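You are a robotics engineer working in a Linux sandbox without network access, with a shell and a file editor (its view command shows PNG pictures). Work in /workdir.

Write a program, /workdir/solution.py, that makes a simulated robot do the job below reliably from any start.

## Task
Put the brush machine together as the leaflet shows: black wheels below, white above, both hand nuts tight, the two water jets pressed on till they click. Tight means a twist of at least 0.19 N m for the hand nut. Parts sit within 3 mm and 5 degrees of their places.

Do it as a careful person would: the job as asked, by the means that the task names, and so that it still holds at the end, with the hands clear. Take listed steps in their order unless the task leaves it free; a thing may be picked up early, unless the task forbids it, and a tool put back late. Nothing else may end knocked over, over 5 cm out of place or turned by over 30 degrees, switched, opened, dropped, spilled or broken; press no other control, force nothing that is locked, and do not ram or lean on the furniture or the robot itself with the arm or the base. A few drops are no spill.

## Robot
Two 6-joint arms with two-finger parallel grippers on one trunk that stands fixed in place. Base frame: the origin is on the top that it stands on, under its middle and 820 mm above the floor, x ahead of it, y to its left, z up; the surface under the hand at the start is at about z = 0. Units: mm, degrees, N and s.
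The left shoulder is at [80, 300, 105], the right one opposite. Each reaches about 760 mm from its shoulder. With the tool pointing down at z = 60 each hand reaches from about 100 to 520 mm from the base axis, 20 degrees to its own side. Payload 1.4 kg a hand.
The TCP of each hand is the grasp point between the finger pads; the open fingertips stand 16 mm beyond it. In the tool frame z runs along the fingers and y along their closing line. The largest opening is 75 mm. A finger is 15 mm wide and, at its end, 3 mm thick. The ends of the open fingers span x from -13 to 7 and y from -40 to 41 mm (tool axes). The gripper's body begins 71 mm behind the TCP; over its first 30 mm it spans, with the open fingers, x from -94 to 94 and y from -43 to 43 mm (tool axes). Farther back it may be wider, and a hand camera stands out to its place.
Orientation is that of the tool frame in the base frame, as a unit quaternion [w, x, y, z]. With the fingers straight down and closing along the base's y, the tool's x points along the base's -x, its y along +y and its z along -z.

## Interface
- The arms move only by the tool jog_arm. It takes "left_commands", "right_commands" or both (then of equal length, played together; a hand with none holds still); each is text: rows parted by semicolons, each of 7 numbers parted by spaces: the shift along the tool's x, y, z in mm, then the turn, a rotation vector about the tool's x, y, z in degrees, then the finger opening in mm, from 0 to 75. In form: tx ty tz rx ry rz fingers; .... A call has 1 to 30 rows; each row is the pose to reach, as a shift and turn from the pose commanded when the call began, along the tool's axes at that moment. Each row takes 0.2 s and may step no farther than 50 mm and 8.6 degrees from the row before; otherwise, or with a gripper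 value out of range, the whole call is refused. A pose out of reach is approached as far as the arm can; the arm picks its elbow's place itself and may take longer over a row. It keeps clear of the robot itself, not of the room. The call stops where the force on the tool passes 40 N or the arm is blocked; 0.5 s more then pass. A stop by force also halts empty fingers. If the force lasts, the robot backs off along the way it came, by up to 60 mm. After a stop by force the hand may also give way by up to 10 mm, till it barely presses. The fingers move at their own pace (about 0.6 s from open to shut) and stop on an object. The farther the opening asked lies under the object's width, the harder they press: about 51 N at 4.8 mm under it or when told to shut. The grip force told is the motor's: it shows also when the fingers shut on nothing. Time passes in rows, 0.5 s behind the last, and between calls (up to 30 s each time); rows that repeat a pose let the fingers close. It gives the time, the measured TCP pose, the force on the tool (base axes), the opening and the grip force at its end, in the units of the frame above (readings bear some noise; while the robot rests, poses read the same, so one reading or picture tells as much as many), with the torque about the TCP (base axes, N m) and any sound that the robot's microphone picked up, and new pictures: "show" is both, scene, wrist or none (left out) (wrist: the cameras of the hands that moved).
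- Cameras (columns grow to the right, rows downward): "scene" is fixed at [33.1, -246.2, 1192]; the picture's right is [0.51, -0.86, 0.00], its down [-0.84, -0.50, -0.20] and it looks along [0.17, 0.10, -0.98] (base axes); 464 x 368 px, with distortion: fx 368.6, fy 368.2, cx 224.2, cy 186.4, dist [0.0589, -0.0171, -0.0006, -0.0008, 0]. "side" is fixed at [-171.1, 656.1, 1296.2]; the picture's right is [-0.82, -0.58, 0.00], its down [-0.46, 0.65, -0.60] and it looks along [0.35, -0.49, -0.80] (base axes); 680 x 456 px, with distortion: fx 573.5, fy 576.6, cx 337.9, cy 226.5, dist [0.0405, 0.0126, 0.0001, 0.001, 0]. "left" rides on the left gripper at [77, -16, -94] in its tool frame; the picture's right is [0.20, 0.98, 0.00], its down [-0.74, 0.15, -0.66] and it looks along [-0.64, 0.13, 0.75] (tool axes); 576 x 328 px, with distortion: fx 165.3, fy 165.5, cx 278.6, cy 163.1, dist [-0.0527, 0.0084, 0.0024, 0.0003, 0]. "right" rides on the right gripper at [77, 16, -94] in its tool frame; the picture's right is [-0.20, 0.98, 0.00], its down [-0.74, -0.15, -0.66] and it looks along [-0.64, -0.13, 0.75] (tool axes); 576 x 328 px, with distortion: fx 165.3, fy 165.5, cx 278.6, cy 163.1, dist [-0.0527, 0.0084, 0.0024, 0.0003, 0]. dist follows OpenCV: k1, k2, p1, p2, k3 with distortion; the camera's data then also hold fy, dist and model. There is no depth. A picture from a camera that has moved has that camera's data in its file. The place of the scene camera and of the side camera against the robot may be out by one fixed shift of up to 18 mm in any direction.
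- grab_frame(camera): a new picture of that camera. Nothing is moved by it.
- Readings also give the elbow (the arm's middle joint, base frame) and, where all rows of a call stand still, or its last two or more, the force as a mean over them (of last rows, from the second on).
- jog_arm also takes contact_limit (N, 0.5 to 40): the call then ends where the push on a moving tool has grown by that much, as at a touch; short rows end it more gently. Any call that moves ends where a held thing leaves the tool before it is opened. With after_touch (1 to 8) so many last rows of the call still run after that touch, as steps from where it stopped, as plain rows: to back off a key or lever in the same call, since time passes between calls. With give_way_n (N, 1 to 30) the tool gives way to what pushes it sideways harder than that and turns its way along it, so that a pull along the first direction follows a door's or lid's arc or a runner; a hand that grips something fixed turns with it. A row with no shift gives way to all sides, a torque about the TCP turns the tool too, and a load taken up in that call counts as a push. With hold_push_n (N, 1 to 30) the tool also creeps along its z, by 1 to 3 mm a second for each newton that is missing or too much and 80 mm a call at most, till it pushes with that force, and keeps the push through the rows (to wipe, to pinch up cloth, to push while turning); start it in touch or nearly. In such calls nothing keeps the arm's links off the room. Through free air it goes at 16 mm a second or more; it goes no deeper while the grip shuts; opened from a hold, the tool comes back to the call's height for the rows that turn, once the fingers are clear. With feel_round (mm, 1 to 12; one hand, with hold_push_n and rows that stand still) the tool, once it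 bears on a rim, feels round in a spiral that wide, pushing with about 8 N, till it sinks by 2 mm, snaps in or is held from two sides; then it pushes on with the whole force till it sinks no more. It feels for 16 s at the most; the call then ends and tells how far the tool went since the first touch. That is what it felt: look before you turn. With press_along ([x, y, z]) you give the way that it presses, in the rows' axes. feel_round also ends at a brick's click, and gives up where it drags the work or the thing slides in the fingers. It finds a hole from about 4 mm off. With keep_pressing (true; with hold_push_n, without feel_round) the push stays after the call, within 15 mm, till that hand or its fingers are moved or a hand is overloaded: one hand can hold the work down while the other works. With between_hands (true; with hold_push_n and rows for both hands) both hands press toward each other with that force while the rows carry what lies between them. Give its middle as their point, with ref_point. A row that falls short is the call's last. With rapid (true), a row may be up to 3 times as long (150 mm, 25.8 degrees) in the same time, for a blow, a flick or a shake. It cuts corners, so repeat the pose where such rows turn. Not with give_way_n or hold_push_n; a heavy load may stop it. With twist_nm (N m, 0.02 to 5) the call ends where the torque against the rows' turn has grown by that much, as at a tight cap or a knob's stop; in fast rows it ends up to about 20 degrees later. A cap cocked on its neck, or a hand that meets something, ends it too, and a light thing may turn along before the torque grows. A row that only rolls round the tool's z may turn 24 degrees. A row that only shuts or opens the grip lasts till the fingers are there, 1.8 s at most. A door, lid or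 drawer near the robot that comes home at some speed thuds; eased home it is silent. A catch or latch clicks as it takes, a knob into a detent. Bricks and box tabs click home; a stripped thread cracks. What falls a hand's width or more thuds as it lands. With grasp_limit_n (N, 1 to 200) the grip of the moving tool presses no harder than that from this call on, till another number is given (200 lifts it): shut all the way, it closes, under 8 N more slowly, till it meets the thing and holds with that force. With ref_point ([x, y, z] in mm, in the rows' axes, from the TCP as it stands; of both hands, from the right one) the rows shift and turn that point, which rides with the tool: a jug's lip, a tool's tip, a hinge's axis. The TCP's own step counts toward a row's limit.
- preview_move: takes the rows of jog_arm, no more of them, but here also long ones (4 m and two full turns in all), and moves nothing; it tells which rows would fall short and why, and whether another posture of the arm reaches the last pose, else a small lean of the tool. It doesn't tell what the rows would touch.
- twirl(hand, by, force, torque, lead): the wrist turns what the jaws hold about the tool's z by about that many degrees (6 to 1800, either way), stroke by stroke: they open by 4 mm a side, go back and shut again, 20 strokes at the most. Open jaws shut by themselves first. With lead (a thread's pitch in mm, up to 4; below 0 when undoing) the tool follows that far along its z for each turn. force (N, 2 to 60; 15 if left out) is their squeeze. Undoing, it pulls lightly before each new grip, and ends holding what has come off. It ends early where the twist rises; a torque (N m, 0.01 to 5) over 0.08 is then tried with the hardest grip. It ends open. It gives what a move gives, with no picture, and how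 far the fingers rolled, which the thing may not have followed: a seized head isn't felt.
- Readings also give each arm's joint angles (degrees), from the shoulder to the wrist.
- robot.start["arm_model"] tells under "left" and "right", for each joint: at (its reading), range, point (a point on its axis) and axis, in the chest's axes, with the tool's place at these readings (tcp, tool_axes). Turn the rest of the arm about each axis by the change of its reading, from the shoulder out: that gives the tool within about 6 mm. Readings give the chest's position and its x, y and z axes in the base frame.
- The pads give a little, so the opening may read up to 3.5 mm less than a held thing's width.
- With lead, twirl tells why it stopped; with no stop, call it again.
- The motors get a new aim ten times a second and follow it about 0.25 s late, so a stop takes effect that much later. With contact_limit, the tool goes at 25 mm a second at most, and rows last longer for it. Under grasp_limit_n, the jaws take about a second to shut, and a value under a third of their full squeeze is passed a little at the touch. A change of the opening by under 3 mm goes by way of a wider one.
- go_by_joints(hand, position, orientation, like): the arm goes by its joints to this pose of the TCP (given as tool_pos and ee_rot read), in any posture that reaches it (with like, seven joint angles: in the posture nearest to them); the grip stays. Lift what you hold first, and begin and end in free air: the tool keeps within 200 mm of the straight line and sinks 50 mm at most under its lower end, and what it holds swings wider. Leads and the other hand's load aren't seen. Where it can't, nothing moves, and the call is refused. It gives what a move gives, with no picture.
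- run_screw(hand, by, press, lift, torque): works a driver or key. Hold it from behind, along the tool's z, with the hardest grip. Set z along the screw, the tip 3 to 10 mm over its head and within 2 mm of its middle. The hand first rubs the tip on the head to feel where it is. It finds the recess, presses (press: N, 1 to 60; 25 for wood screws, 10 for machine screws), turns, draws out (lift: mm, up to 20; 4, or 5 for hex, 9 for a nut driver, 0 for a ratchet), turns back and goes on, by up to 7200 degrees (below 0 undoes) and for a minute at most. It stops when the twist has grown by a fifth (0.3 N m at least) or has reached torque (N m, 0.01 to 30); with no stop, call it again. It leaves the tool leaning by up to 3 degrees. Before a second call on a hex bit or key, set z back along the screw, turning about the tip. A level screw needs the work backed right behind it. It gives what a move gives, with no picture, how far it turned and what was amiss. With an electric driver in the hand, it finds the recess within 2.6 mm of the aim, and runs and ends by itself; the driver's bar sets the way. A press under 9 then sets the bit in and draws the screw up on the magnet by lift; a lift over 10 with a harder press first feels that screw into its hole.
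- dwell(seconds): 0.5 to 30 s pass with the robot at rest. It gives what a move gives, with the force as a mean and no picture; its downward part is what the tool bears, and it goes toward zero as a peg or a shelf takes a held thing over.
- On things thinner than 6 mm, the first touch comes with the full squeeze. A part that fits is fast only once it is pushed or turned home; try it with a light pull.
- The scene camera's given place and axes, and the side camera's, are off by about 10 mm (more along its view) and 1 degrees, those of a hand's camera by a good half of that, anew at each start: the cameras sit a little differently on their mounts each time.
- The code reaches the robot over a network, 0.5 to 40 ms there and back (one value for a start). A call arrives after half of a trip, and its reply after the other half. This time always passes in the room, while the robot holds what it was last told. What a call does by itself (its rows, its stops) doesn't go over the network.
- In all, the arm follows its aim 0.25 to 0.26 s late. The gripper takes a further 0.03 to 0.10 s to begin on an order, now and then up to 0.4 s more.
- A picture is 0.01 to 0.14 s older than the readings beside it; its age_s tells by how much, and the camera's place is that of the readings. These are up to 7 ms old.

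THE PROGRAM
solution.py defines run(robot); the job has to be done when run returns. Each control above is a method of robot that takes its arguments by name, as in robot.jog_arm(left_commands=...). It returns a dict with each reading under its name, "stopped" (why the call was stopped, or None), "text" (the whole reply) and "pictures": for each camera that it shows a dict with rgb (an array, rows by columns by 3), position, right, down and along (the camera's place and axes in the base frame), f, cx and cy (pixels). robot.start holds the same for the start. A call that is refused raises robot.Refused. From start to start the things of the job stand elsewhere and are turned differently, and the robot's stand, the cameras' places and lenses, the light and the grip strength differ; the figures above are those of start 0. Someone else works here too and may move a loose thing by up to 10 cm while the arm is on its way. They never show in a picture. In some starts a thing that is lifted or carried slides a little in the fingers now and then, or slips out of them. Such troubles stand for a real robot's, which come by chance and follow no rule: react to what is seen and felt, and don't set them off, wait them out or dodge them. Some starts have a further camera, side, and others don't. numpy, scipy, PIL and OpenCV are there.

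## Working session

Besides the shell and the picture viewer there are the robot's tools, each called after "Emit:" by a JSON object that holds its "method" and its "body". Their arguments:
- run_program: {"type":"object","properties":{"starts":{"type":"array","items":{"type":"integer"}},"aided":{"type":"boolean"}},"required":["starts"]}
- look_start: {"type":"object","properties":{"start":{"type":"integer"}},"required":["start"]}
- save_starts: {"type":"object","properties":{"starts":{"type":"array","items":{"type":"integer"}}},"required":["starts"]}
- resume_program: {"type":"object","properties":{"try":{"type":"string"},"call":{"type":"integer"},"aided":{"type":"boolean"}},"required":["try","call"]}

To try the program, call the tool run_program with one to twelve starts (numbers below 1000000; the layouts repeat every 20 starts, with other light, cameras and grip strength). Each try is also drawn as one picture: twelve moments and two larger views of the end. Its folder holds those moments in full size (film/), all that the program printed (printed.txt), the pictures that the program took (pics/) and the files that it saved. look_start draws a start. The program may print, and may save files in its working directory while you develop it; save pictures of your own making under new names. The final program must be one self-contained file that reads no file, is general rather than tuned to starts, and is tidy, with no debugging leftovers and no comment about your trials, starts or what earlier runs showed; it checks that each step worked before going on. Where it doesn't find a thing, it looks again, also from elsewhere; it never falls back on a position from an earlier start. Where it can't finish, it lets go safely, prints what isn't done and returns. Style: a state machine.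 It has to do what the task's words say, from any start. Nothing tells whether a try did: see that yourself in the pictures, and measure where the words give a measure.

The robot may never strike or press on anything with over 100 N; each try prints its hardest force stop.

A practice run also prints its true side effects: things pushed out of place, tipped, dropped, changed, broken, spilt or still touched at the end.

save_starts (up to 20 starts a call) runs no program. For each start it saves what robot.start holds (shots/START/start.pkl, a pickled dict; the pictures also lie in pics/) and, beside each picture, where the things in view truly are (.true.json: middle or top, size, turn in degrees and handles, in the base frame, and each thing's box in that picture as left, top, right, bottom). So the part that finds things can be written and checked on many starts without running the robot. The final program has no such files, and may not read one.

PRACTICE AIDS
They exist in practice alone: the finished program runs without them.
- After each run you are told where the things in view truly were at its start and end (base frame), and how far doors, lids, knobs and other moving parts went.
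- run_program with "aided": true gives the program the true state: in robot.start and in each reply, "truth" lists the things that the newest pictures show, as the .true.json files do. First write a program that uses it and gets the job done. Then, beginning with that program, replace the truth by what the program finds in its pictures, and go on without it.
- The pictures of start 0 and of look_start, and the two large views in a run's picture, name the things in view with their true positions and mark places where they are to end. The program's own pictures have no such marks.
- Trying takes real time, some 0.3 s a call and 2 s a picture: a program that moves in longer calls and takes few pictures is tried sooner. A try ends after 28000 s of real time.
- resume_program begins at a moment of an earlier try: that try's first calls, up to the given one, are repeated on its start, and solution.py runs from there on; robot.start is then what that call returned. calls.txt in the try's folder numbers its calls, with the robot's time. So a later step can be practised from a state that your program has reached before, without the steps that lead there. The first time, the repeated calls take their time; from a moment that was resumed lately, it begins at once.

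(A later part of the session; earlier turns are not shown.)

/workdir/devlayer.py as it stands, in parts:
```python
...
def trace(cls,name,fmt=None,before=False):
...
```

Emit:
{"method": "run_program", "body": {"starts": [111,113,115,120,121,122,124,125,129,134], "aided": false}}

```text
start 111: the program ran to its end; ended at 1942 s after 897 calls; force stops 0; side effects: none; picture: runs/015_start111/film.png
truly, at the start (base frame, mm): brush machine base middle [355.0, -169.0, 113.0], turned -91.0 degrees; splash pan middle [470.0, 325.0, 21.0], turned -90.0 degrees; sole brush middle [424.0, -362.0, 30.0], turned -90.0 degrees; splash guard middle [519.0, -467.0, 70.0], turned -90.0 degrees; black brush wheel middle [356.0, 390.0, 29.0], turned -90.0 degrees; spacer ring middle [272.0, 390.0, 19.0], turned -90.0 degrees; white brush wheel middle [429.0, -450.0, 29.0], turned -90.0 degrees; clamp disc middle [331.0, -377.0, 17.0], turned -90.0 degrees; black brush wheel middle [357.0, 270.0, 29.0], turned -90.0 degrees; spacer ring middle [273.0, 320.0, 19.0], turned -90.0 degrees; white brush wheel middle [429.0, -555.0, 29.0], turned -90.0 degrees; clamp disc middle [331.0, -457.0, 17.0], turned -90.0 degrees; hand nut middle [267.0, -477.0, 23.0], turned -90.0 degrees; water jet middle [273.0, 255.0, 27.0], turned -90.0 degrees; hand nut middle [267.0, -557.0, 23.0], turned -90.0 degrees; water jet middle [273.0, 200.0, 27.0], turned -90.0 degrees
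truly, at the end (base frame, mm): brush machine base middle [355.0, -170.0, 113.0], turned -91.0 degrees; splash pan middle [356.0, -170.0, 91.0], turned 89.0 degrees; sole brush middle [356.0, -170.0, 103.0], turned -91.0 degrees; splash guard middle [429.0, -170.0, 140.0], turned 89.0 degrees; black brush wheel middle [357.0, -95.0, 119.0], turned -169.0 degrees; spacer ring middle [357.0, -95.0, 143.0], turned 140.0 degrees; white brush wheel middle [354.0, -245.0, 167.0], turned -53.0 degrees; clamp disc middle [354.0, -245.0, 188.0], turned -82.0 degrees; black brush wheel middle [354.0, -245.0, 119.0], turned 158.0 degrees; spacer ring middle [354.0, -244.0, 143.0], turned -144.0 degrees; white brush wheel middle [357.0, -95.0, 167.0], turned -29.0 degrees; clamp disc middle [357.0, -95.0, 188.0], turned -41.0 degrees; hand nut middle [353.0, -245.0, 205.0], turned -16.0 degrees; water jet middle [278.0, -200.0, 105.0], turned 169.0 degrees; hand nut middle [356.0, -95.0, 205.0], turned 9.0 degrees; water jet middle [280.0, -136.0, 105.0], turned -113.0 degrees
The water jet has clicked on.
pick: the water jet is not where it was
The water jet has clicked on.
pick: the left arm was stopped: stopped in row 6 (left hand): the held thing left the tool; the commanded pose is now the measured one
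pick: the spacer ring is not where it was
bring: the right arm was stopped: stopped in row 8 (right hand): the held thing left the tool; the commanded pose is now the measured one
The hand nut is tight: the wrist reads 1.16 N m.
The hand nut is tight: the wrist reads 0.75 N m.
The brush machine is together.

start 113: the program ran to its end; ended at 1858 s after 900 calls; force stops 0; side effects: none; picture: runs/015_start113/film.png
truly, at the start (base frame, mm): brush machine base middle [354.0, -166.0, 113.0], turned -90.0 degrees; splash pan middle [428.0, 326.0, 21.0], turned -93.0 degrees; sole brush middle [424.0, -361.0, 30.0], turned -90.0 degrees; splash guard middle [519.0, -466.0, 70.0], turned -90.0 degrees; black brush wheel middle [319.0, 396.0, 29.0], turned -93.0 degrees; spacer ring middle [235.0, 401.0, 19.0], turned -93.0 degrees; white brush wheel middle [429.0, -449.0, 29.0], turned -90.0 degrees; clamp disc middle [331.0, -376.0, 17.0], turned -90.0 degrees; black brush wheel middle [313.0, 277.0, 29.0], turned -93.0 degrees; spacer ring middle [231.0, 331.0, 19.0], turned -93.0 degrees; white brush wheel middle [429.0, -554.0, 29.0], turned -90.0 degrees; clamp disc middle [331.0, -456.0, 17.0], turned -90.0 degrees; hand nut middle [267.0, -476.0, 23.0], turned -90.0 degrees; water jet middle [228.0, 266.0, 27.0], turned -93.0 degrees; hand nut middle [267.0, -556.0, 23.0], turned -90.0 degrees; water jet middle [225.0, 211.0, 27.0], turned -93.0 degrees
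truly, at the end (base frame, mm): brush machine base middle [354.0, -166.0, 113.0], turned -90.0 degrees; splash pan middle [355.0, -167.0, 91.0], turned 90.0 degrees; sole brush middle [356.0, -167.0, 103.0], turned -90.0 degrees; splash guard middle [428.0, -166.0, 140.0], turned 90.0 degrees; black brush wheel middle [355.0, -92.0, 119.0], turned 166.0 degrees; spacer ring middle [355.0, -92.0, 143.0], turned -115.0 degrees; white brush wheel middle [355.0, -241.0, 167.0], turned -52.0 degrees; clamp disc middle [354.0, -242.0, 188.0], turned -80.0 degrees; black brush wheel middle [355.0, -242.0, 119.0], turned 157.0 degrees; spacer ring middle [355.0, -241.0, 143.0], turned 95.0 degrees; white brush wheel middle [355.0, -91.0, 167.0], turned -21.0 degrees; clamp disc middle [355.0, -91.0, 188.0], turned -40.0 degrees; hand nut middle [354.0, -241.0, 205.0], turned -105.0 degrees; water jet middle [278.0, -198.0, 105.0], turned -83.0 degrees; hand nut middle [354.0, -91.0, 205.0], turned 4.0 degrees; water jet middle [278.0, -134.0, 105.0], turned -133.0 degrees
pick: the splash pan is not where it was
The water jet has clicked on.
The water jet has clicked on.
The hand nut is tight: the wrist reads 0.67 N m.
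The hand nut is tight: the wrist reads 0.86 N m.
lower: the splash guard has missed its guide
The brush machine is together.

start 115: the simulator could not run this start; take another

start 120: the program ran to its end; ended at 1815 s after 815 calls; force stops 0; side effects: none; picture: runs/015_start120/film.png
truly, at the start (base frame, mm): brush machine base middle [354.0, -166.0, 113.0], turned -90.0 degrees; splash pan middle [478.0, 343.0, 21.0], turned -89.0 degrees; sole brush middle [424.0, -361.0, 30.0], turned -90.0 degrees; splash guard middle [519.0, -466.0, 70.0], turned -90.0 degrees; black brush wheel middle [363.0, 406.0, 29.0], turned -89.0 degrees; spacer ring middle [280.0, 405.0, 19.0], turned -89.0 degrees; white brush wheel middle [429.0, -449.0, 29.0], turned -90.0 degrees; clamp disc middle [331.0, -376.0, 17.0], turned -90.0 degrees; black brush wheel middle [366.0, 286.0, 29.0], turned -89.0 degrees; spacer ring middle [281.0, 335.0, 19.0], turned -89.0 degrees; white brush wheel middle [429.0, -554.0, 29.0], turned -90.0 degrees; clamp disc middle [331.0, -456.0, 17.0], turned -90.0 degrees; hand nut middle [267.0, -476.0, 23.0], turned -90.0 degrees; water jet middle [282.0, 270.0, 27.0], turned -89.0 degrees; hand nut middle [267.0, -556.0, 23.0], turned -90.0 degrees; water jet middle [283.0, 215.0, 27.0], turned -89.0 degrees
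truly, at the end (base frame, mm): brush machine base middle [354.0, -166.0, 113.0], turned -90.0 degrees; splash pan middle [354.0, -167.0, 91.0], turned 90.0 degrees; sole brush middle [354.0, -167.0, 103.0], turned -90.0 degrees; splash guard middle [429.0, -166.0, 140.0], turned 90.0 degrees; black brush wheel middle [354.0, -92.0, 119.0], turned -160.0 degrees; spacer ring middle [355.0, -241.0, 143.0], turned 142.0 degrees; white brush wheel middle [355.0, -242.0, 167.0], turned -55.0 degrees; clamp disc middle [354.0, -242.0, 188.0], turned -80.0 degrees; black brush wheel middle [355.0, -242.0, 119.0], turned 178.0 degrees; spacer ring middle [354.0, -92.0, 143.0], turned -99.0 degrees; white brush wheel middle [354.0, -91.0, 167.0], turned -21.0 degrees; clamp disc middle [355.0, -91.0, 188.0], turned -39.0 degrees; hand nut middle [354.0, -241.0, 205.0], turned -14.0 degrees; water jet middle [278.0, -198.0, 105.0], turned -98.0 degrees; hand nut middle [354.0, -91.0, 205.0], turned 10.0 degrees; water jet middle [278.0, -134.0, 105.0], turned -109.0 degrees
The water jet has clicked on.
The water jet has clicked on.
The hand nut is tight: the wrist reads 0.99 N m.
The hand nut is tight: the wrist reads 0.59 N m.
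The brush machine is together.

start 121: the program ran to its end; ended at 2214 s after 1041 calls; force stops 0; side effects: none; picture: runs/015_start121/film.png
truly, at the start (base frame, mm): brush machine base middle [354.0, -166.0, 113.0], turned -90.0 degrees; splash pan middle [470.0, 346.0, 21.0], turned -87.0 degrees; sole brush middle [424.0, -361.0, 30.0], turned -90.0 degrees; splash guard middle [519.0, -466.0, 70.0], turned -90.0 degrees; black brush wheel middle [353.0, 405.0, 29.0], turned -87.0 degrees; spacer ring middle [270.0, 400.0, 19.0], turned -87.0 degrees; white brush wheel middle [429.0, -449.0, 29.0], turned -90.0 degrees; clamp disc middle [331.0, -376.0, 17.0], turned -90.0 degrees; black brush wheel middle [360.0, 285.0, 29.0], turned -87.0 degrees; spacer ring middle [273.0, 330.0, 19.0], turned -87.0 degrees; white brush wheel middle [429.0, -554.0, 29.0], turned -90.0 degrees; clamp disc middle [331.0, -456.0, 17.0], turned -90.0 degrees; hand nut middle [267.0, -476.0, 23.0], turned -90.0 degrees; water jet middle [277.0, 265.0, 27.0], turned -87.0 degrees; hand nut middle [267.0, -556.0, 23.0], turned -90.0 degrees; water jet middle [280.0, 210.0, 27.0], turned -87.0 degrees
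truly, at the end (base frame, mm): brush machine base middle [354.0, -166.0, 113.0], turned -90.0 degrees; splash pan middle [355.0, -167.0, 91.0], turned 90.0 degrees; sole brush middle [356.0, -167.0, 103.0], turned -90.0 degrees; splash guard middle [428.0, -165.0, 140.0], turned 90.0 degrees; black brush wheel middle [355.0, -92.0, 119.0], turned -157.0 degrees; spacer ring middle [355.0, -92.0, 143.0], turned -108.0 degrees; white brush wheel middle [355.0, -91.0, 167.0], turned -39.0 degrees; clamp disc middle [355.0, -241.0, 188.0], turned -80.0 degrees; black brush wheel middle [355.0, -241.0, 119.0], turned 165.0 degrees; spacer ring middle [355.0, -241.0, 143.0], turned -177.0 degrees; white brush wheel middle [355.0, -241.0, 167.0], turned -56.0 degrees; clamp disc middle [355.0, -91.0, 188.0], turned -39.0 degrees; hand nut middle [354.0, -241.0, 205.0], turned -20.0 degrees; water jet middle [278.0, -198.0, 105.0], turned 173.0 degrees; hand nut middle [354.0, -91.0, 205.0], turned 5.0 degrees; water jet middle [278.0, -134.0, 105.0], turned -107.0 degrees
pick: the right arm was stopped: stopped in row 6 (right hand): the held thing left the tool; the commanded pose is now the measured one
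The water jet has clicked on.
The water jet has clicked on.
pick: the right arm was stopped: stopped in row 6 (right hand): the held thing left the tool; the commanded pose is now the measured one
The hand nut is tight: the wrist reads 0.67 N m.
The hand nut is tight: the wrist reads 0.83 N m.
lower: the splash guard has missed its guide
lower: the splash guard does not go down
The brush machine is together.

start 122: the program ran to its end; ended at 2233 s after 1152 calls; force stops 0; side effects: none; picture: runs/015_start122/film.png
truly, at the start (base frame, mm): brush machine base middle [354.0, -166.0, 113.0], turned -90.0 degrees; splash pan middle [449.0, 336.0, 21.0], turned -89.0 degrees; sole brush middle [424.0, -361.0, 30.0], turned -90.0 degrees; splash guard middle [519.0, -466.0, 70.0], turned -90.0 degrees; black brush wheel middle [334.0, 399.0, 29.0], turned -89.0 degrees; spacer ring middle [250.0, 397.0, 19.0], turned -89.0 degrees; white brush wheel middle [429.0, -449.0, 29.0], turned -90.0 degrees; clamp disc middle [331.0, -376.0, 17.0], turned -90.0 degrees; black brush wheel middle [337.0, 279.0, 29.0], turned -89.0 degrees; spacer ring middle [252.0, 327.0, 19.0], turned -89.0 degrees; white brush wheel middle [429.0, -554.0, 29.0], turned -90.0 degrees; clamp disc middle [331.0, -456.0, 17.0], turned -90.0 degrees; hand nut middle [267.0, -476.0, 23.0], turned -90.0 degrees; water jet middle [253.0, 262.0, 27.0], turned -89.0 degrees; hand nut middle [267.0, -556.0, 23.0], turned -90.0 degrees; water jet middle [254.0, 207.0, 27.0], turned -89.0 degrees
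truly, at the end (base frame, mm): brush machine base middle [354.0, -166.0, 113.0], turned -90.0 degrees; splash pan middle [355.0, -167.0, 91.0], turned 90.0 degrees; sole brush middle [355.0, -166.0, 103.0], turned -90.0 degrees; splash guard middle [428.0, -165.0, 140.0], turned 90.0 degrees; black brush wheel middle [354.0, -91.0, 119.0], turned -160.0 degrees; spacer ring middle [354.0, -91.0, 143.0], turned -110.0 degrees; white brush wheel middle [354.0, -241.0, 167.0], turned -52.0 degrees; clamp disc middle [354.0, -241.0, 188.0], turned -81.0 degrees; black brush wheel middle [354.0, -241.0, 119.0], turned 162.0 degrees; spacer ring middle [354.0, -241.0, 143.0], turned 111.0 degrees; white brush wheel middle [355.0, -91.0, 167.0], turned -21.0 degrees; clamp disc middle [355.0, -91.0, 188.0], turned -40.0 degrees; hand nut middle [354.0, -241.0, 205.0], turned -24.0 degrees; water jet middle [278.0, -198.0, 105.0], turned -99.0 degrees; hand nut middle [354.0, -91.0, 205.0], turned 0.0 degrees; water jet middle [278.0, -134.0, 105.0], turned -129.0 degrees
The water jet has clicked on.
The water jet has clicked on.
pick: the spacer ring is not where it was
The hand nut is tight: the wrist reads 0.72 N m.
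The hand nut is tight: the wrist reads 1.07 N m.
lower: the splash guard has missed its guide
lower: the splash guard does not go down
lower: the splash guard does not go down
The brush machine is together.

start 124: the program ran to its end; ended at 1796 s after 825 calls; force stops 0; side effects: none; picture: runs/015_start124/film.png
truly, at the start (base frame, mm): brush machine base middle [354.0, -169.0, 113.0], turned -91.0 degrees; splash pan middle [443.0, 335.0, 21.0], turned -90.0 degrees; sole brush middle [424.0, -362.0, 30.0], turned -90.0 degrees; splash guard middle [519.0, -467.0, 70.0], turned -90.0 degrees; black brush wheel middle [331.0, 401.0, 29.0], turned -90.0 degrees; spacer ring middle [247.0, 401.0, 19.0], turned -90.0 degrees; white brush wheel middle [429.0, -450.0, 29.0], turned -90.0 degrees; clamp disc middle [331.0, -377.0, 17.0], turned -90.0 degrees; black brush wheel middle [330.0, 281.0, 29.0], turned -90.0 degrees; spacer ring middle [246.0, 331.0, 19.0], turned -90.0 degrees; white brush wheel middle [429.0, -555.0, 29.0], turned -90.0 degrees; clamp disc middle [331.0, -457.0, 17.0], turned -90.0 degrees; hand nut middle [267.0, -477.0, 23.0], turned -90.0 degrees; water jet middle [245.0, 266.0, 27.0], turned -90.0 degrees; hand nut middle [267.0, -557.0, 23.0], turned -90.0 degrees; water jet middle [245.0, 211.0, 27.0], turned -90.0 degrees
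truly, at the end (base frame, mm): brush machine base middle [354.0, -169.0, 113.0], turned -91.0 degrees; splash pan middle [353.0, -169.0, 91.0], turned 89.0 degrees; sole brush middle [354.0, -169.0, 103.0], turned -91.0 degrees; splash guard middle [428.0, -169.0, 140.0], turned 89.0 degrees; black brush wheel middle [355.0, -94.0, 119.0], turned 168.0 degrees; spacer ring middle [355.0, -94.0, 143.0], turned -113.0 degrees; white brush wheel middle [354.0, -244.0, 167.0], turned -56.0 degrees; clamp disc middle [354.0, -244.0, 188.0], turned -81.0 degrees; black brush wheel middle [354.0, -243.0, 119.0], turned 178.0 degrees; spacer ring middle [354.0, -243.0, 143.0], turned -175.0 degrees; white brush wheel middle [355.0, -93.0, 167.0], turned -22.0 degrees; clamp disc middle [355.0, -93.0, 188.0], turned -40.0 degrees; hand nut middle [353.0, -244.0, 205.0], turned -15.0 degrees; water jet middle [278.0, -200.0, 105.0], turned 158.0 degrees; hand nut middle [355.0, -94.0, 205.0], turned 9.0 degrees; water jet middle [278.0, -136.0, 105.0], turned -131.0 degrees
The water jet has clicked on.
The water jet has clicked on.
The hand nut is tight: the wrist reads 1.07 N m.
The hand nut is tight: the wrist reads 0.76 N m.
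The brush machine is together.

start 125: the program ran to its end; ended at 2153 s after 1049 calls; force stops 0; side effects: none; picture: runs/015_start125/film.png
truly, at the start (base frame, mm): brush machine base middle [354.0, -166.0, 113.0], turned -90.0 degrees; splash pan middle [463.0, 325.0, 21.0], turned -88.0 degrees; sole brush middle [424.0, -361.0, 30.0], turned -90.0 degrees; splash guard middle [519.0, -466.0, 70.0], turned -90.0 degrees; black brush wheel middle [347.0, 385.0, 29.0], turned -88.0 degrees; spacer ring middle [263.0, 382.0, 19.0], turned -88.0 degrees; white brush wheel middle [429.0, -449.0, 29.0], turned -90.0 degrees; clamp disc middle [331.0, -376.0, 17.0], turned -90.0 degrees; black brush wheel middle [352.0, 265.0, 29.0], turned -88.0 degrees; spacer ring middle [266.0, 312.0, 19.0], turned -88.0 degrees; white brush wheel middle [429.0, -554.0, 29.0], turned -90.0 degrees; clamp disc middle [331.0, -456.0, 17.0], turned -90.0 degrees; hand nut middle [267.0, -476.0, 23.0], turned -90.0 degrees; water jet middle [269.0, 247.0, 27.0], turned -88.0 degrees; hand nut middle [267.0, -556.0, 23.0], turned -90.0 degrees; water jet middle [271.0, 192.0, 27.0], turned -88.0 degrees
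truly, at the end (base frame, mm): brush machine base middle [354.0, -166.0, 113.0], turned -90.0 degrees; splash pan middle [355.0, -167.0, 91.0], turned 90.0 degrees; sole brush middle [355.0, -166.0, 103.0], turned -90.0 degrees; splash guard middle [428.0, -165.0, 140.0], turned 90.0 degrees; black brush wheel middle [355.0, -91.0, 119.0], turned -167.0 degrees; spacer ring middle [355.0, -241.0, 143.0], turned 125.0 degrees; white brush wheel middle [355.0, -241.0, 167.0], turned -55.0 degrees; clamp disc middle [354.0, -241.0, 188.0], turned -80.0 degrees; black brush wheel middle [355.0, -241.0, 119.0], turned -178.0 degrees; spacer ring middle [355.0, -92.0, 143.0], turned -75.0 degrees; white brush wheel middle [355.0, -91.0, 167.0], turned -21.0 degrees; clamp disc middle [355.0, -91.0, 188.0], turned -39.0 degrees; hand nut middle [354.0, -241.0, 205.0], turned -20.0 degrees; water jet middle [278.0, -198.0, 105.0], turned -97.0 degrees; hand nut middle [354.0, -91.0, 205.0], turned 5.0 degrees; water jet middle [278.0, -134.0, 105.0], turned -109.0 degrees
The water jet has clicked on.
The water jet has clicked on.
pick: the black wheel is not between the fingers
pick: the clamp disc is not where it was
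The hand nut is tight: the wrist reads 0.93 N m.
The hand nut is tight: the wrist reads 0.56 N m.
lower: the splash guard does not go down
lower: the splash guard has missed its guide
The brush machine is together.

start 129: the program ran to its end; ended at 1927 s after 866 calls; force stops 0; side effects: none; picture: runs/015_start129/film.png
truly, at the start (base frame, mm): brush machine base middle [354.0, -166.0, 113.0], turned -90.0 degrees; splash pan middle [439.0, 337.0, 21.0], turned -90.0 degrees; sole brush middle [424.0, -361.0, 30.0], turned -90.0 degrees; splash guard middle [519.0, -466.0, 70.0], turned -90.0 degrees; black brush wheel middle [326.0, 402.0, 29.0], turned -90.0 degrees; spacer ring middle [242.0, 401.0, 19.0], turned -90.0 degrees; white brush wheel middle [429.0, -449.0, 29.0], turned -90.0 degrees; clamp disc middle [331.0, -376.0, 17.0], turned -90.0 degrees; black brush wheel middle [326.0, 282.0, 29.0], turned -90.0 degrees; spacer ring middle [242.0, 331.0, 19.0], turned -90.0 degrees; white brush wheel middle [429.0, -554.0, 29.0], turned -90.0 degrees; clamp disc middle [331.0, -456.0, 17.0], turned -90.0 degrees; hand nut middle [267.0, -476.0, 23.0], turned -90.0 degrees; water jet middle [242.0, 266.0, 27.0], turned -90.0 degrees; hand nut middle [267.0, -556.0, 23.0], turned -90.0 degrees; water jet middle [242.0, 211.0, 27.0], turned -90.0 degrees
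truly, at the end (base frame, mm): brush machine base middle [354.0, -166.0, 113.0], turned -90.0 degrees; splash pan middle [353.0, -167.0, 91.0], turned 90.0 degrees; sole brush middle [354.0, -167.0, 103.0], turned -90.0 degrees; splash guard middle [428.0, -165.0, 140.0], turned 90.0 degrees; black brush wheel middle [354.0, -92.0, 119.0], turned -139.0 degrees; spacer ring middle [354.0, -92.0, 143.0], turned -110.0 degrees; white brush wheel middle [354.0, -241.0, 167.0], turned -50.0 degrees; clamp disc middle [354.0, -241.0, 188.0], turned -80.0 degrees; black brush wheel middle [354.0, -241.0, 119.0], turned 161.0 degrees; spacer ring middle [355.0, -241.0, 143.0], turned 99.0 degrees; white brush wheel middle [354.0, -91.0, 167.0], turned -20.0 degrees; clamp disc middle [354.0, -91.0, 188.0], turned -36.0 degrees; hand nut middle [354.0, -241.0, 205.0], turned -15.0 degrees; water jet middle [278.0, -198.0, 105.0], turned 161.0 degrees; hand nut middle [354.0, -91.0, 205.0], turned 14.0 degrees; water jet middle [278.0, -134.0, 105.0], turned -130.0 degrees
pick: the splash pan is not where it was
The water jet has clicked on.
The water jet has clicked on.
pick: the right arm was stopped: stopped in row 6 (right hand): the held thing left the tool; the commanded pose is now the measured one
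The hand nut is tight: the wrist reads 0.99 N m.
The hand nut is tight: the wrist reads 0.85 N m.
The brush machine is together.

start 134: the program ran to its end; ended at 2034 s after 921 calls; force stops 0; side effects: none; picture: runs/015_start134/film.png
truly, at the start (base frame, mm): brush machine base middle [354.0, -166.0, 113.0], turned -90.0 degrees; splash pan middle [440.0, 339.0, 21.0], turned -82.0 degrees; sole brush middle [424.0, -361.0, 30.0], turned -90.0 degrees; splash guard middle [519.0, -466.0, 70.0], turned -90.0 degrees; black brush wheel middle [319.0, 387.0, 29.0], turned -82.0 degrees; spacer ring middle [236.0, 375.0, 19.0], turned -82.0 degrees; white brush wheel middle [429.0, -449.0, 29.0], turned -90.0 degrees; clamp disc middle [331.0, -376.0, 17.0], turned -90.0 degrees; black brush wheel middle [336.0, 269.0, 29.0], turned -82.0 degrees; spacer ring middle [246.0, 306.0, 19.0], turned -82.0 degrees; white brush wheel middle [429.0, -554.0, 29.0], turned -90.0 degrees; clamp disc middle [331.0, -456.0, 17.0], turned -90.0 degrees; hand nut middle [267.0, -476.0, 23.0], turned -90.0 degrees; water jet middle [255.0, 242.0, 27.0], turned -82.0 degrees; hand nut middle [267.0, -556.0, 23.0], turned -90.0 degrees; water jet middle [263.0, 187.0, 27.0], turned -82.0 degrees
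truly, at the end (base frame, mm): brush machine base middle [354.0, -166.0, 113.0], turned -90.0 degrees; splash pan middle [355.0, -167.0, 91.0], turned 90.0 degrees; sole brush middle [355.0, -167.0, 103.0], turned -90.0 degrees; splash guard middle [429.0, -165.0, 140.0], turned 90.0 degrees; black brush wheel middle [355.0, -92.0, 119.0], turned 177.0 degrees; spacer ring middle [355.0, -91.0, 143.0], turned -102.0 degrees; white brush wheel middle [355.0, -91.0, 167.0], turned -40.0 degrees; clamp disc middle [355.0, -241.0, 188.0], turned -81.0 degrees; black brush wheel middle [355.0, -241.0, 119.0], turned -173.0 degrees; spacer ring middle [355.0, -241.0, 143.0], turned -142.0 degrees; white brush wheel middle [355.0, -241.0, 167.0], turned -51.0 degrees; clamp disc middle [355.0, -91.0, 188.0], turned -8.0 degrees; hand nut middle [354.0, -241.0, 205.0], turned -15.0 degrees; water jet middle [278.0, -198.0, 105.0], turned -131.0 degrees; hand nut middle [354.0, -91.0, 205.0], turned 9.0 degrees; water jet middle [278.0, -134.0, 105.0], turned -122.0 degrees
The water jet has clicked on.
press: the water jet does not click on
lower: the water jet has missed its guide
The water jet has clicked on.
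pick: the spacer ring is not where it was
bring: the right arm was stopped: stopped in row 7 (right hand): the held thing left the tool; the commanded pose is now the measured one
The hand nut is tight: the wrist reads 0.76 N m.
The hand nut is tight: the wrist reads 0.64 N m.
The brush machine is together.
```

View /workdir/runs/015_start122/film.png

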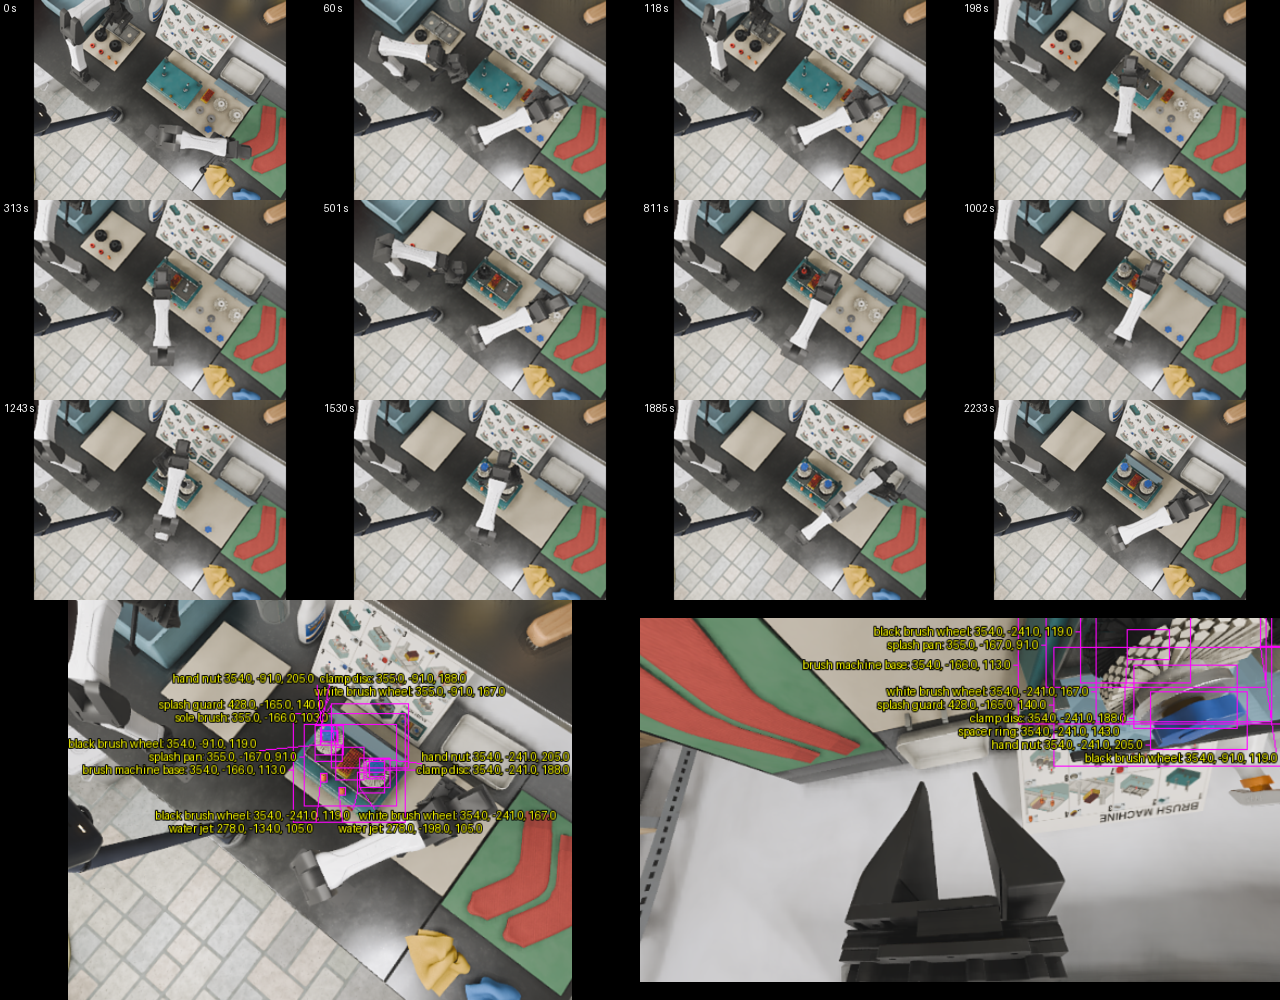

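```bash
cd /workdir; ls runs/015_start122 runs/015_start122/film; ls runs/015_start122/pics | wc -l; tail -n 5 runs/015_start122/calls.txt | cut -c1-400; for d in runs/01[0-4]*; do if [ -f $d/trace.txt ]; then echo $d $(grep -c "lower: the splash guard" $d/printed.txt) $(grep -c "splgua right" $d/trace.txt); fi; done | awk '$3>0'
```

```text
runs/015_start122:
calls.txt
film
film.png
pics
printed.txt
solution.py

runs/015_start122/film:
00_0s.png
01_60s.png
02_118s.png
03_198s.png
04_313s.png
05_501s.png
06_811s.png
07_1002s.png
08_1243s.png
09_1530s.png
10_1885s.png
11_2233s.png
560
1148 2224.9 s jog_arm
1149 2224.9 s grab_frame
1150 2227.5 s jog_arm
1151 2227.5 s grab_frame
1152 2233.0 s jog_arm
runs/010_start20 0 2
runs/010_start21 0 2
runs/010_start23 0 1
runs/010_start24 0 1
runs/010_start28 0 1
runs/010_start29 0 1
runs/010_start30 0 1
runs/010_start34 0 1
runs/010_start41 0 1
runs/011_start40 0 1
runs/011_start42 0 8
runs/011_start43 0 5
runs/011_start44 1 1
runs/011_start48 0 9
runs/011_start49 0 1
runs/011_start50 0 5
runs/011_start61 0 9
runs/011_start62 0 9
runs/012_start60 0 1
runs/012_start63 0 1
runs/012_start64 0 1
runs/012_start65 0 1
runs/012_start68 0 1
runs/012_start69 0 1
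runs/012_start74 5 1
runs/012_start81 0 1
runs/012_start82 0 1
runs/012_start94 0 1
runs/014_start11 0 1
runs/014_start13 0 1
runs/014_start15 2 1
```

```bash
cd /workdir; diff -r old/src_013 src | cut -c1-170
```

```text
diff -r old/src_013/b_vision.py src/b_vision.py
330c330
<     tinted = tinted[np.argsort(-tinted[:, 5])[:3000]]
---
>     tinted = tinted[np.argsort(-tinted[:, 5])[:8000]]
diff -r old/src_013/c_shapes.py src/c_shapes.py
121c121
< PAN = Kind("splash pan", pan_shape(), ((0.01, 0.03, 0.45), (0.04, 0.04, 0.2)),
---
> PAN = Kind("splash pan", pan_shape(), ((0.005, 0.028, 0.5), (0.045, 0.04, 0.27)),
131c131
< BLACK_WHEEL = Kind("black wheel", wheel_shape("dark", "any"), ((0, 0.01, 0.22), (0.06, 0.06, 0.12)),
---
> BLACK_WHEEL = Kind("black wheel", wheel_shape("dark", "any"), ((0, 0.01, 0.22), (0.06, 0.06, 0.14)),
133c133
< WHITE_WHEEL = Kind("white wheel", wheel_shape("any", "light"), ((0.01, 0.015, 0.85), (0.035, 0.035, 0.25)),
---
> WHITE_WHEEL = Kind("white wheel", wheel_shape("any", "light"), ((0.01, 0.02, 0.86), (0.035, 0.035, 0.28)),
144c144
<              ((-0.08, -0.03, 0.58), (0.055, 0.05, 0.25)), grid((0,), both(100, 6), (45, 85)),
---
>              ((-0.07, -0.02, 0.6), (0.055, 0.05, 0.25)), grid((0,), both(100, 6), (45, 85)),
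diff -r old/src_013/f_world.py src/f_world.py
6a7
> TUB = (255.0, 483.0, 150.0)                        # the wash tub stands beyond this x and y, and under this z
143c144,147
<         """Places for the kind around the centre that no known thing takes up."""
---
>         """Places for the kind around the centre that no known thing takes up.
> 
>         The guard is sought only on the side of the arm that fits it, since the tub's wall looks much like it.
>         """
146c150,151
<         spots = spots[(spots[:, 0] > 80) & (spots[:, 0] < FAR_EDGE + 10 - kind.points[:, :2].max(0).min())]
---
>         limits = FAR_EDGE + 10 - kind.points[:, :2].max(0).min(), 0 if kind is GUARD else TUB[1] + 10
>         spots = spots[(spots[:, 0] > 80) & (spots[:, :2] < limits).all(1)]
216a222,224
>     def standing(self, ignored):
>         return [thing for thing in self.things if thing not in ignored and not isinstance(thing.parent, Arm)]
> 
218,222c226,228
<         """The least distance from these points to the things on the bench, up to 30 mm."""
<         least = 30.0
<         for thing in self.things:
<             if thing in ignored or isinstance(thing.parent, Arm):
<                 continue
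---
>         """The least distance from these points to the tub and the things on the bench, up to 30 mm."""
>         least = min(30.0, ((TUB - points) * (1, 1, -1)).max(1).min())
>         for thing in self.standing(ignored):
230a237,242
> 
>     def hand_clearance(self, bulk, tool, ignored=()):
>         """The clearance of a hand at this pose, also from a thing thin enough to pass between the palm's points."""
>         back = inverse(tool)
>         points = np.vstack([apply(back @ thing.place(), thing.kind.points) for thing in self.standing(ignored)])
>         return min(self.clearance(apply(tool, bulk), ignored), *(body.distance(points).min() for body in PALM))
diff -r old/src_013/g_plan.py src/g_plan.py
35a36
>         self.failed = []        # tool poses at which a grasp came to nothing
47c48
<                 room = self.bench.clearance(apply(tool, bulk), ignored)
---
>                 room = self.bench.hand_clearance(bulk, tool, ignored)
49a51
>                 cost += 15 * sum(norm(gap(tool, other)) < 12 for other in self.failed)
54c56
<     def grasp_for(self, arm, part, pitch, along=0.0, placed=None):
---
>     def grasp_for(self, arm, part, pitch, along=0.0, roll=0.0, placed=None):
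60,61c62,63
<             grasps = [upright(yaw=yaw) @ leaning((along - 3.5, 0, kind.grip_level), 0, pitch) @ pose(-HEEL)
<                       for yaw in np.arange(0, 360, kind.symmetry or 15)]
---
>             tips = pose(turn=(roll, 0, 0)) @ leaning((along - 3.5, 0, kind.grip_level + abs(roll) / 5), 0, pitch)
>             grasps = [upright(yaw=yaw) @ tips @ pose(-HEEL) for yaw in np.arange(0, 360, kind.symmetry or 15)]
119,123c121,125
<         """The cost and the best plan in which an arm takes a part, at any pitch, and stands it at a stopover."""
<         options, alongs = [], (0, -16, 16) if parts[0].kind.symmetry == 180 else (0,)
<         arms = self.bench.left, self.bench.right
<         for part, arm, pitch, along in itertools.product(parts, arms, range(2, 47, 4), alongs):
<             cost, grasp = self.grasp_for(arm, part, pitch, along)
---
>         """The cost and the best plan in which an arm takes a part, in any way, and stands it at a stopover."""
>         options, kind, arms = [], parts[0].kind, (self.bench.left, self.bench.right)
>         ways = grid(range(2, 47, 4), span(16 * (kind.symmetry == 180), 16), span(16 * (kind is SOLE), 8))
>         for part, arm, (pitch, along, roll) in itertools.product(parts, arms, ways):
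>             cost, grasp = self.grasp_for(arm, part, pitch, along, roll)
125c127,128
<                 options.append((cost + abs(pitch - 15) / 6 + abs(along) / 4, Plan(part, arm, grasp, False)))
---
>                 cost += abs(pitch - 15) / 6 + abs(along) / 4 + abs(roll) / 3
>                 options.append((cost, Plan(part, arm, grasp, False)))
diff -r old/src_013/h_hand.py src/h_hand.py
41c41,42
<         part.loosen((1.0, 0.3, 0.3, 0.3, 0.7, 1.0 if kind.symmetry else 0), arm.level())
---
>         levered = abs(grasp[2, 1]) * kind.width / 2      # a hand that leans sideways tips the part up on one edge
>         part.loosen((1.0, 0.3, 0.3 + levered, 0.3, 0.7, 1.0 if kind.symmetry else 0), arm.level())
47c48,49
<         point, across = apply(placed, grasp[:3, 3]), placed[:3, :3] @ grasp[:3, 1]
---
>         across = grasp[:3, 1] * (1, 1, 0) / norm(grasp[:2, 1])
>         point, across = apply(placed, grasp[:3, 3] - across * (across @ grasp[:3, 3])), placed[:3, :3] @ across
71,74c73,76
<         part = self.arm.held
<         placed = upright(part.place()[:3, 3], yaw_of(part.place()))
<         heights = np.arange(8, 50 if part.kind is GUARD else 35, 8)
<         self.arm.follow(self.arm.way(self.raised(placed, height) for height in heights))
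---
>         placed, top = self.arm.held.place(), 35
>         if self.arm.held.kind is GUARD:
>             placed, top = upright(placed[:3, 3], yaw_of(placed)), 50
>         self.arm.follow(self.arm.way(self.raised(placed, height) for height in np.arange(8, top, 8)))
diff -r old/src_013/i_job.py src/i_job.py
14c14,15
< TABLE_VIEWS = {"left": ((280, 300, 0), (400, 300, 0)), "right": ((290, -450, -10), (360, -470, 25), (370, -440, -45))}
---
> TABLE_VIEWS = {"left": ((280, 300, 0), (400, 300, 0), (450, 330, 0)),
>                "right": ((290, -450, -10), (360, -470, 25), (370, -440, -45))}
69a71,72
>         if state is State.PICK:
>             self.planner.failed.append(self.plan.part.place() @ self.plan.grasp)
261a265
>         self.planner.failed.clear()
```

```bash
cd /workdir; ls runs/015_start122/pics | tail -n 130 | tr '\n' ' '; cat runs/015_start122/pics/$(ls runs/015_start122/pics | tail -n 1) | head -c 300 | strings | head -3; cat g5.py | head -60; cat replay.py | head -60
```

```text
595_right.json 595_right.png 601_right.json 601_right.png 607_right.json 607_right.png 613_right.json 613_right.png 619_right.json 619_right.png 626_right.json 626_right.png 632_right.json 632_right.png 638_right.json 638_right.png 644_right.json 644_right.png 650_right.json 650_right.png 657_right.json 657_right.png 663_right.json 663_right.png 669_right.json 669_right.png 675_right.json 675_right.png 681_right.json 681_right.png 687_right.json 687_right.png 694_right.json 694_right.png 701_right.json 701_right.png 707_right.json 707_right.png 714_right.json 714_right.png 720_right.json 720_right.png 738_right.json 738_right.png 747_right.json 747_right.png 751_right.json 751_right.png 754_right.json 754_right.png 759_right.json 759_right.png 762_right.json 762_right.png 765_right.json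 765_right.png 768_right.json 768_right.png 773_right.json 773_right.png 779_right.json 779_right.png 785_right.json 785_right.png 791_right.json 791_right.png 797_right.json 797_right.png 803_right.json 803_right.png 809_right.json 809_right.png 816_right.json 816_right.png 822_right.json 822_right.png 828_right.json 828_right.png 834_right.json 834_right.png 840_right.json 840_right.png 846_right.json 846_right.png 852_right.json 852_right.png 858_right.json 858_right.png 865_right.json 865_right.png 871_right.json 871_right.png 877_right.json 877_right.png 883_right.json 883_right.png 889_right.json 889_right.png 895_right.json 895_right.png 901_right.json 901_right.png 907_right.json 907_right.png 914_right.json 914_right.png 920_right.json 920_right.png 926_right.json 926_right.png 932_right.json 932_right.png 938_right.json 938_right.png 944_right.json 944_right.png 950_right.json 950_right.png 956_right.json 956_right.png 963_right.json 963_right.png 969_right.json 969_right.png 975_right.json 975_right.png 981_right.json 981_right.png 995_right.json 995_right.png from snap import *
G=source(); globals().update({k:v for k,v in G.items() if not k.startswith('__')}); np.set_printoptions(precision=0,suppress=True,linewidth=200)
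for name in ('011_start62_927','011_start61_870','011_start48_848'):
  J=restore(G,name); b=J.bench; a=b.right; g=b.of_kind(GUARD)[0]; print(name,a.errors[:6],g.place()[:3,3])
  for pitch,off in ((-37,-85),(-34,-85),(-34,-60),(-31,-85)):
    print(' pitch',pitch,off)
    for nm,base in (('pick',upright(g.place()[:3,3],90)),('seat',b.machine.place()@upright((POST_X,0,0),-90))):
      s=''
      for h in ((0,26,45) if nm=='pick' else (0,25,55,65)):
        s+=' | h%d:'%h
        for lean in (0,3,6,9,12):
            T=nudged(base,(0,0,h,0,-lean,0))@leaning((off,0,105),0,pitch)@pose(-TOE)
            q=a.angles_for(T); s+=' %.0f'%a.chain.leeway(q)+('/%.0f'%q[2] if nm=='pick' and h==0 and q is not None else '')
      print('  ',nm,s)
"""replay(run, upto=None, src=None): re-run a try's program on its logged replies. Gives the namespace and the looks."""
import sys, pickle, glob, os, io, contextlib, numpy as np, cv2
from tools import sheet, save
class Done(BaseException): pass
class Replay:
    class Refused(Exception): pass
    def __init__(s,L,upto): s.start=L['start']; s.L=L['log']; s.n=0; s.upto=upto or len(s.L)
    def __getattr__(s,name):
        def call(**kw):
            if s.n>=min(s.upto,len(s.L)): raise Done
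            nm,k,e=s.L[s.n]; s.n+=1
            if nm!=name: print('DIVERGED at',s.n,nm,name,file=sys.stderr); raise Done
            if 'refused' in e: raise s.Refused(e['refused'])
            e=dict(e)
            if e.get('pictures'): e['pictures']={c:{**p,'rgb':cv2.imdecode(np.frombuffer(p['rgb'],np.uint8),1)} for c,p in e['pictures'].items()}
            return e
        return call
def folder(run): return sorted(glob.glob(f'/workdir/runs/{run}'))[0]
def log(run): return pickle.load(open(folder(run)+'/log.pkl','rb'))
def replay(run,upto=None,src=None,quiet=True,patch=None,keep=None):
    path=src or folder(run)+'/solution.py'; G={}
    exec(compile(open(path).read(),path,'exec'),G)
    R=Replay(log(run),upto); looks={}; G['looks']=looks
    old=G['Bench'].look
    def look(b,arm,*a,**k):
        r=old(b,arm,*a,**k); view=r[0]
        if keep is None or R.n in keep: looks[R.n]=dict(view=view,names=[t.kind.name for t in b.in_sight(arm,view)],pairs=[(t.kind.shape,t.seen_from(arm.camera)[0]) for t in b.in_sight(arm,view)],hand=(getattr(b,'hands_in_view',None) or b.hand_in_view)(arm),camera=arm.camera.place(),tool=arm.place())
        return r
    G['Bench'].look=look
    init=G['Job'].__init__
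    def ini(j,*a): G['J']=j; init(j,*a)
    G['Job'].__init__=ini
    if patch: patch(G)
    G['Rec'].dump=lambda s:None
    cwd=os.getcwd(); os.chdir('/workdir/tmp')
    try:
        with contextlib.redirect_stdout(io.StringIO() if quiet else sys.stdout): G['run'](R)
    except Done: pass
    os.chdir(cwd)
    return G
def overlay(G,view,pairs,scene=(),scale=2,crop=None,gamma=.7,marks=True):
    im=(255*(view.rgb/255)**gamma).astype(np.uint8); im=cv2.resize(im,None,fx=scale,fy=scale,interpolation=cv2.INTER_CUBIC)
    for e,(s,T) in zip(G['outlines'](view,pairs,scene),pairs) if marks else ():
        if not len(e.points): continue
        px=G['edge_pixels'](view,e,T)[0]; nr,way,m=G['match_edges'](view,e,T,1)
        for p,w,mm in zip(px,way,m):
            cv2.circle(im,tuple(np.round(((p+.5)*scale-.5)*4).astype(int)),4,(0,255,0) if abs(w)<1.2 and mm>.25 else (255,0,255),-1,cv2.LINE_AA,2)
    if crop: im=im[int(crop[1]*scale):int(crop[3]*scale),int(crop[0]*scale):int(crop[2]*scale)]
    return im
def show(G,ns,name='v.png',cols=2,**k):
    sheet(name,[(n,overlay(G,G['looks'][n]['view'],G['looks'][n]['pairs'],G['looks'][n]['hand'],**k)) for n in ns],cols)
def raw(run,ns,name='v.png',cols=2,scale=2,crop=None,gamma=.7):
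    L=log(run)['log']; it=[]
    for n in ns:
        p=list(L[n-1][2]['pictures'].values())[0]; im=cv2.imdecode(np.frombuffer(p['rgb'],np.uint8),1)
        it.append((n,(255*(im/255)**gamma).astype(np.uint8)))
    sheet(name,it,cols,scale,crop)
if __name__=='__main__':
    ns=[int(x) for x in sys.argv[2].split(',')]; opt=eval('dict(%s)'%(sys.argv[3] if len(sys.argv)>3 else ''))
    if opt.pop('raw',0): raw(sys.argv[1],ns,**opt)bash: strings: command not found
```

```bash
cd /workdir; for d in runs/0[01]*_start*; do if [ -f $d/trace.txt ]; then python3 - "$d" <<'E'
import sys,re
d=sys.argv[1]; last=None; n=0
for l in open(d+'/trace.txt'):
    if ' plan ' in l: last=l.split('plan')[1].split()[:4]; 
    if '> pick' in l: n+=1
    if 'TROUBLE' in l and ('left the tool' in l or 'slipped' in l): print(d[5:],n,last,l.strip()[:90])
E
fi; done; cat runs/015_start134/calls.txt | sed -n '1,3p'; cat sl2.py | head -30
```

```text
008_start9 7 ['cladis', 'right', 'direct', 'True'] 252 567 TROUBLE lower: the right arm was stopped: stopped in row 2 (right hand): the held 
009_start4 7 ['watjet', 'left', 'direct', 'True'] 257 512 TROUBLE press: the water jet has slipped
010_start21 21 ['splgua', 'right', 'direct', 'True'] 872 1925 TROUBLE bring: the right arm was stopped: stopped in row 1 (right hand): the held
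010_start23 12 ['whiwhe', 'right', 'direct', 'True'] 400 839 TROUBLE pick: the right arm was stopped: stopped in row 6 (right hand): the held t
010_start29 11 ['whiwhe', 'right', 'direct', 'True'] 366 771 TROUBLE bring: the right arm was stopped: stopped in row 10 (right hand): the held
010_start34 2 ['splpan', 'right', 'direct', 'True'] 87 176 TROUBLE bring: the right arm was stopped: stopped in row 9 (right hand): the held t
011_start48 2 ['splpan', 'right', 'direct', 'True'] 89 184 TROUBLE bring: the right arm was stopped: stopped in row 10 (right hand): the held 
012_start64 2 ['splpan', 'right', 'direct', 'True'] 87 174 TROUBLE bring: the right arm was stopped: stopped in row 12 (right hand): the held 
012_start69 13 ['whiwhe', 'right', 'direct', 'True'] 411 889 TROUBLE bring: the right arm was stopped: stopped in row 8 (right hand): the held 
012_start70 2 ['splpan', 'right', 'direct', 'True'] 88 180 TROUBLE bring: the right arm was stopped: stopped in row 18 (right hand): the held 
012_start70 4 ['splpan', 'right', 'direct', 'True'] 142 314 TROUBLE bring: the right arm was stopped: stopped in row 28 (right hand): the held
012_start94 6 ['blawhe', 'left', 'direct', 'True'] 211 435 TROUBLE pick: the left arm was stopped: stopped in row 6 (left hand): the held thi
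1 1.4 s jog_arm
2 3.7 s jog_arm
3 4.4 s go_by_joints
"""slide of each held part in the tool's level axes, from the look after the grip to the first looks of the bring"""
import sys,numpy as np
from replay import replay
np.set_printoptions(precision=1,suppress=True,linewidth=200)
def patch(G):
    H=G['Hand']; grip,line=H.grip,H.line_up; st={}
    def g(h,part,grasp):
        grip(h,part,grasp); st['p']=part.seen_from(h.arm.camera)[0]; st['lev']=G['inverse'](h.arm.camera.pose)@h.arm.level(); st['pitch']=180-G['tilt_of'](grasp)
    def l(h,*a):
        line(h,*a); p=h.arm.held.seen_from(h.arm.camera)[0]; L=G['inverse'](st['lev'])
        print(run[2:],h.arm.side[0],h.arm.held.kind.name[:10],'p%.0f'%st['pitch'],G['gap'](L@p,L@st['p']),file=sys.stderr,flush=True)
    H.grip=g; H.line_up=l
upto=int(sys.argv[1])
for run in sys.argv[2:]: replay(run,upto or None,patch=patch,keep=[])
```

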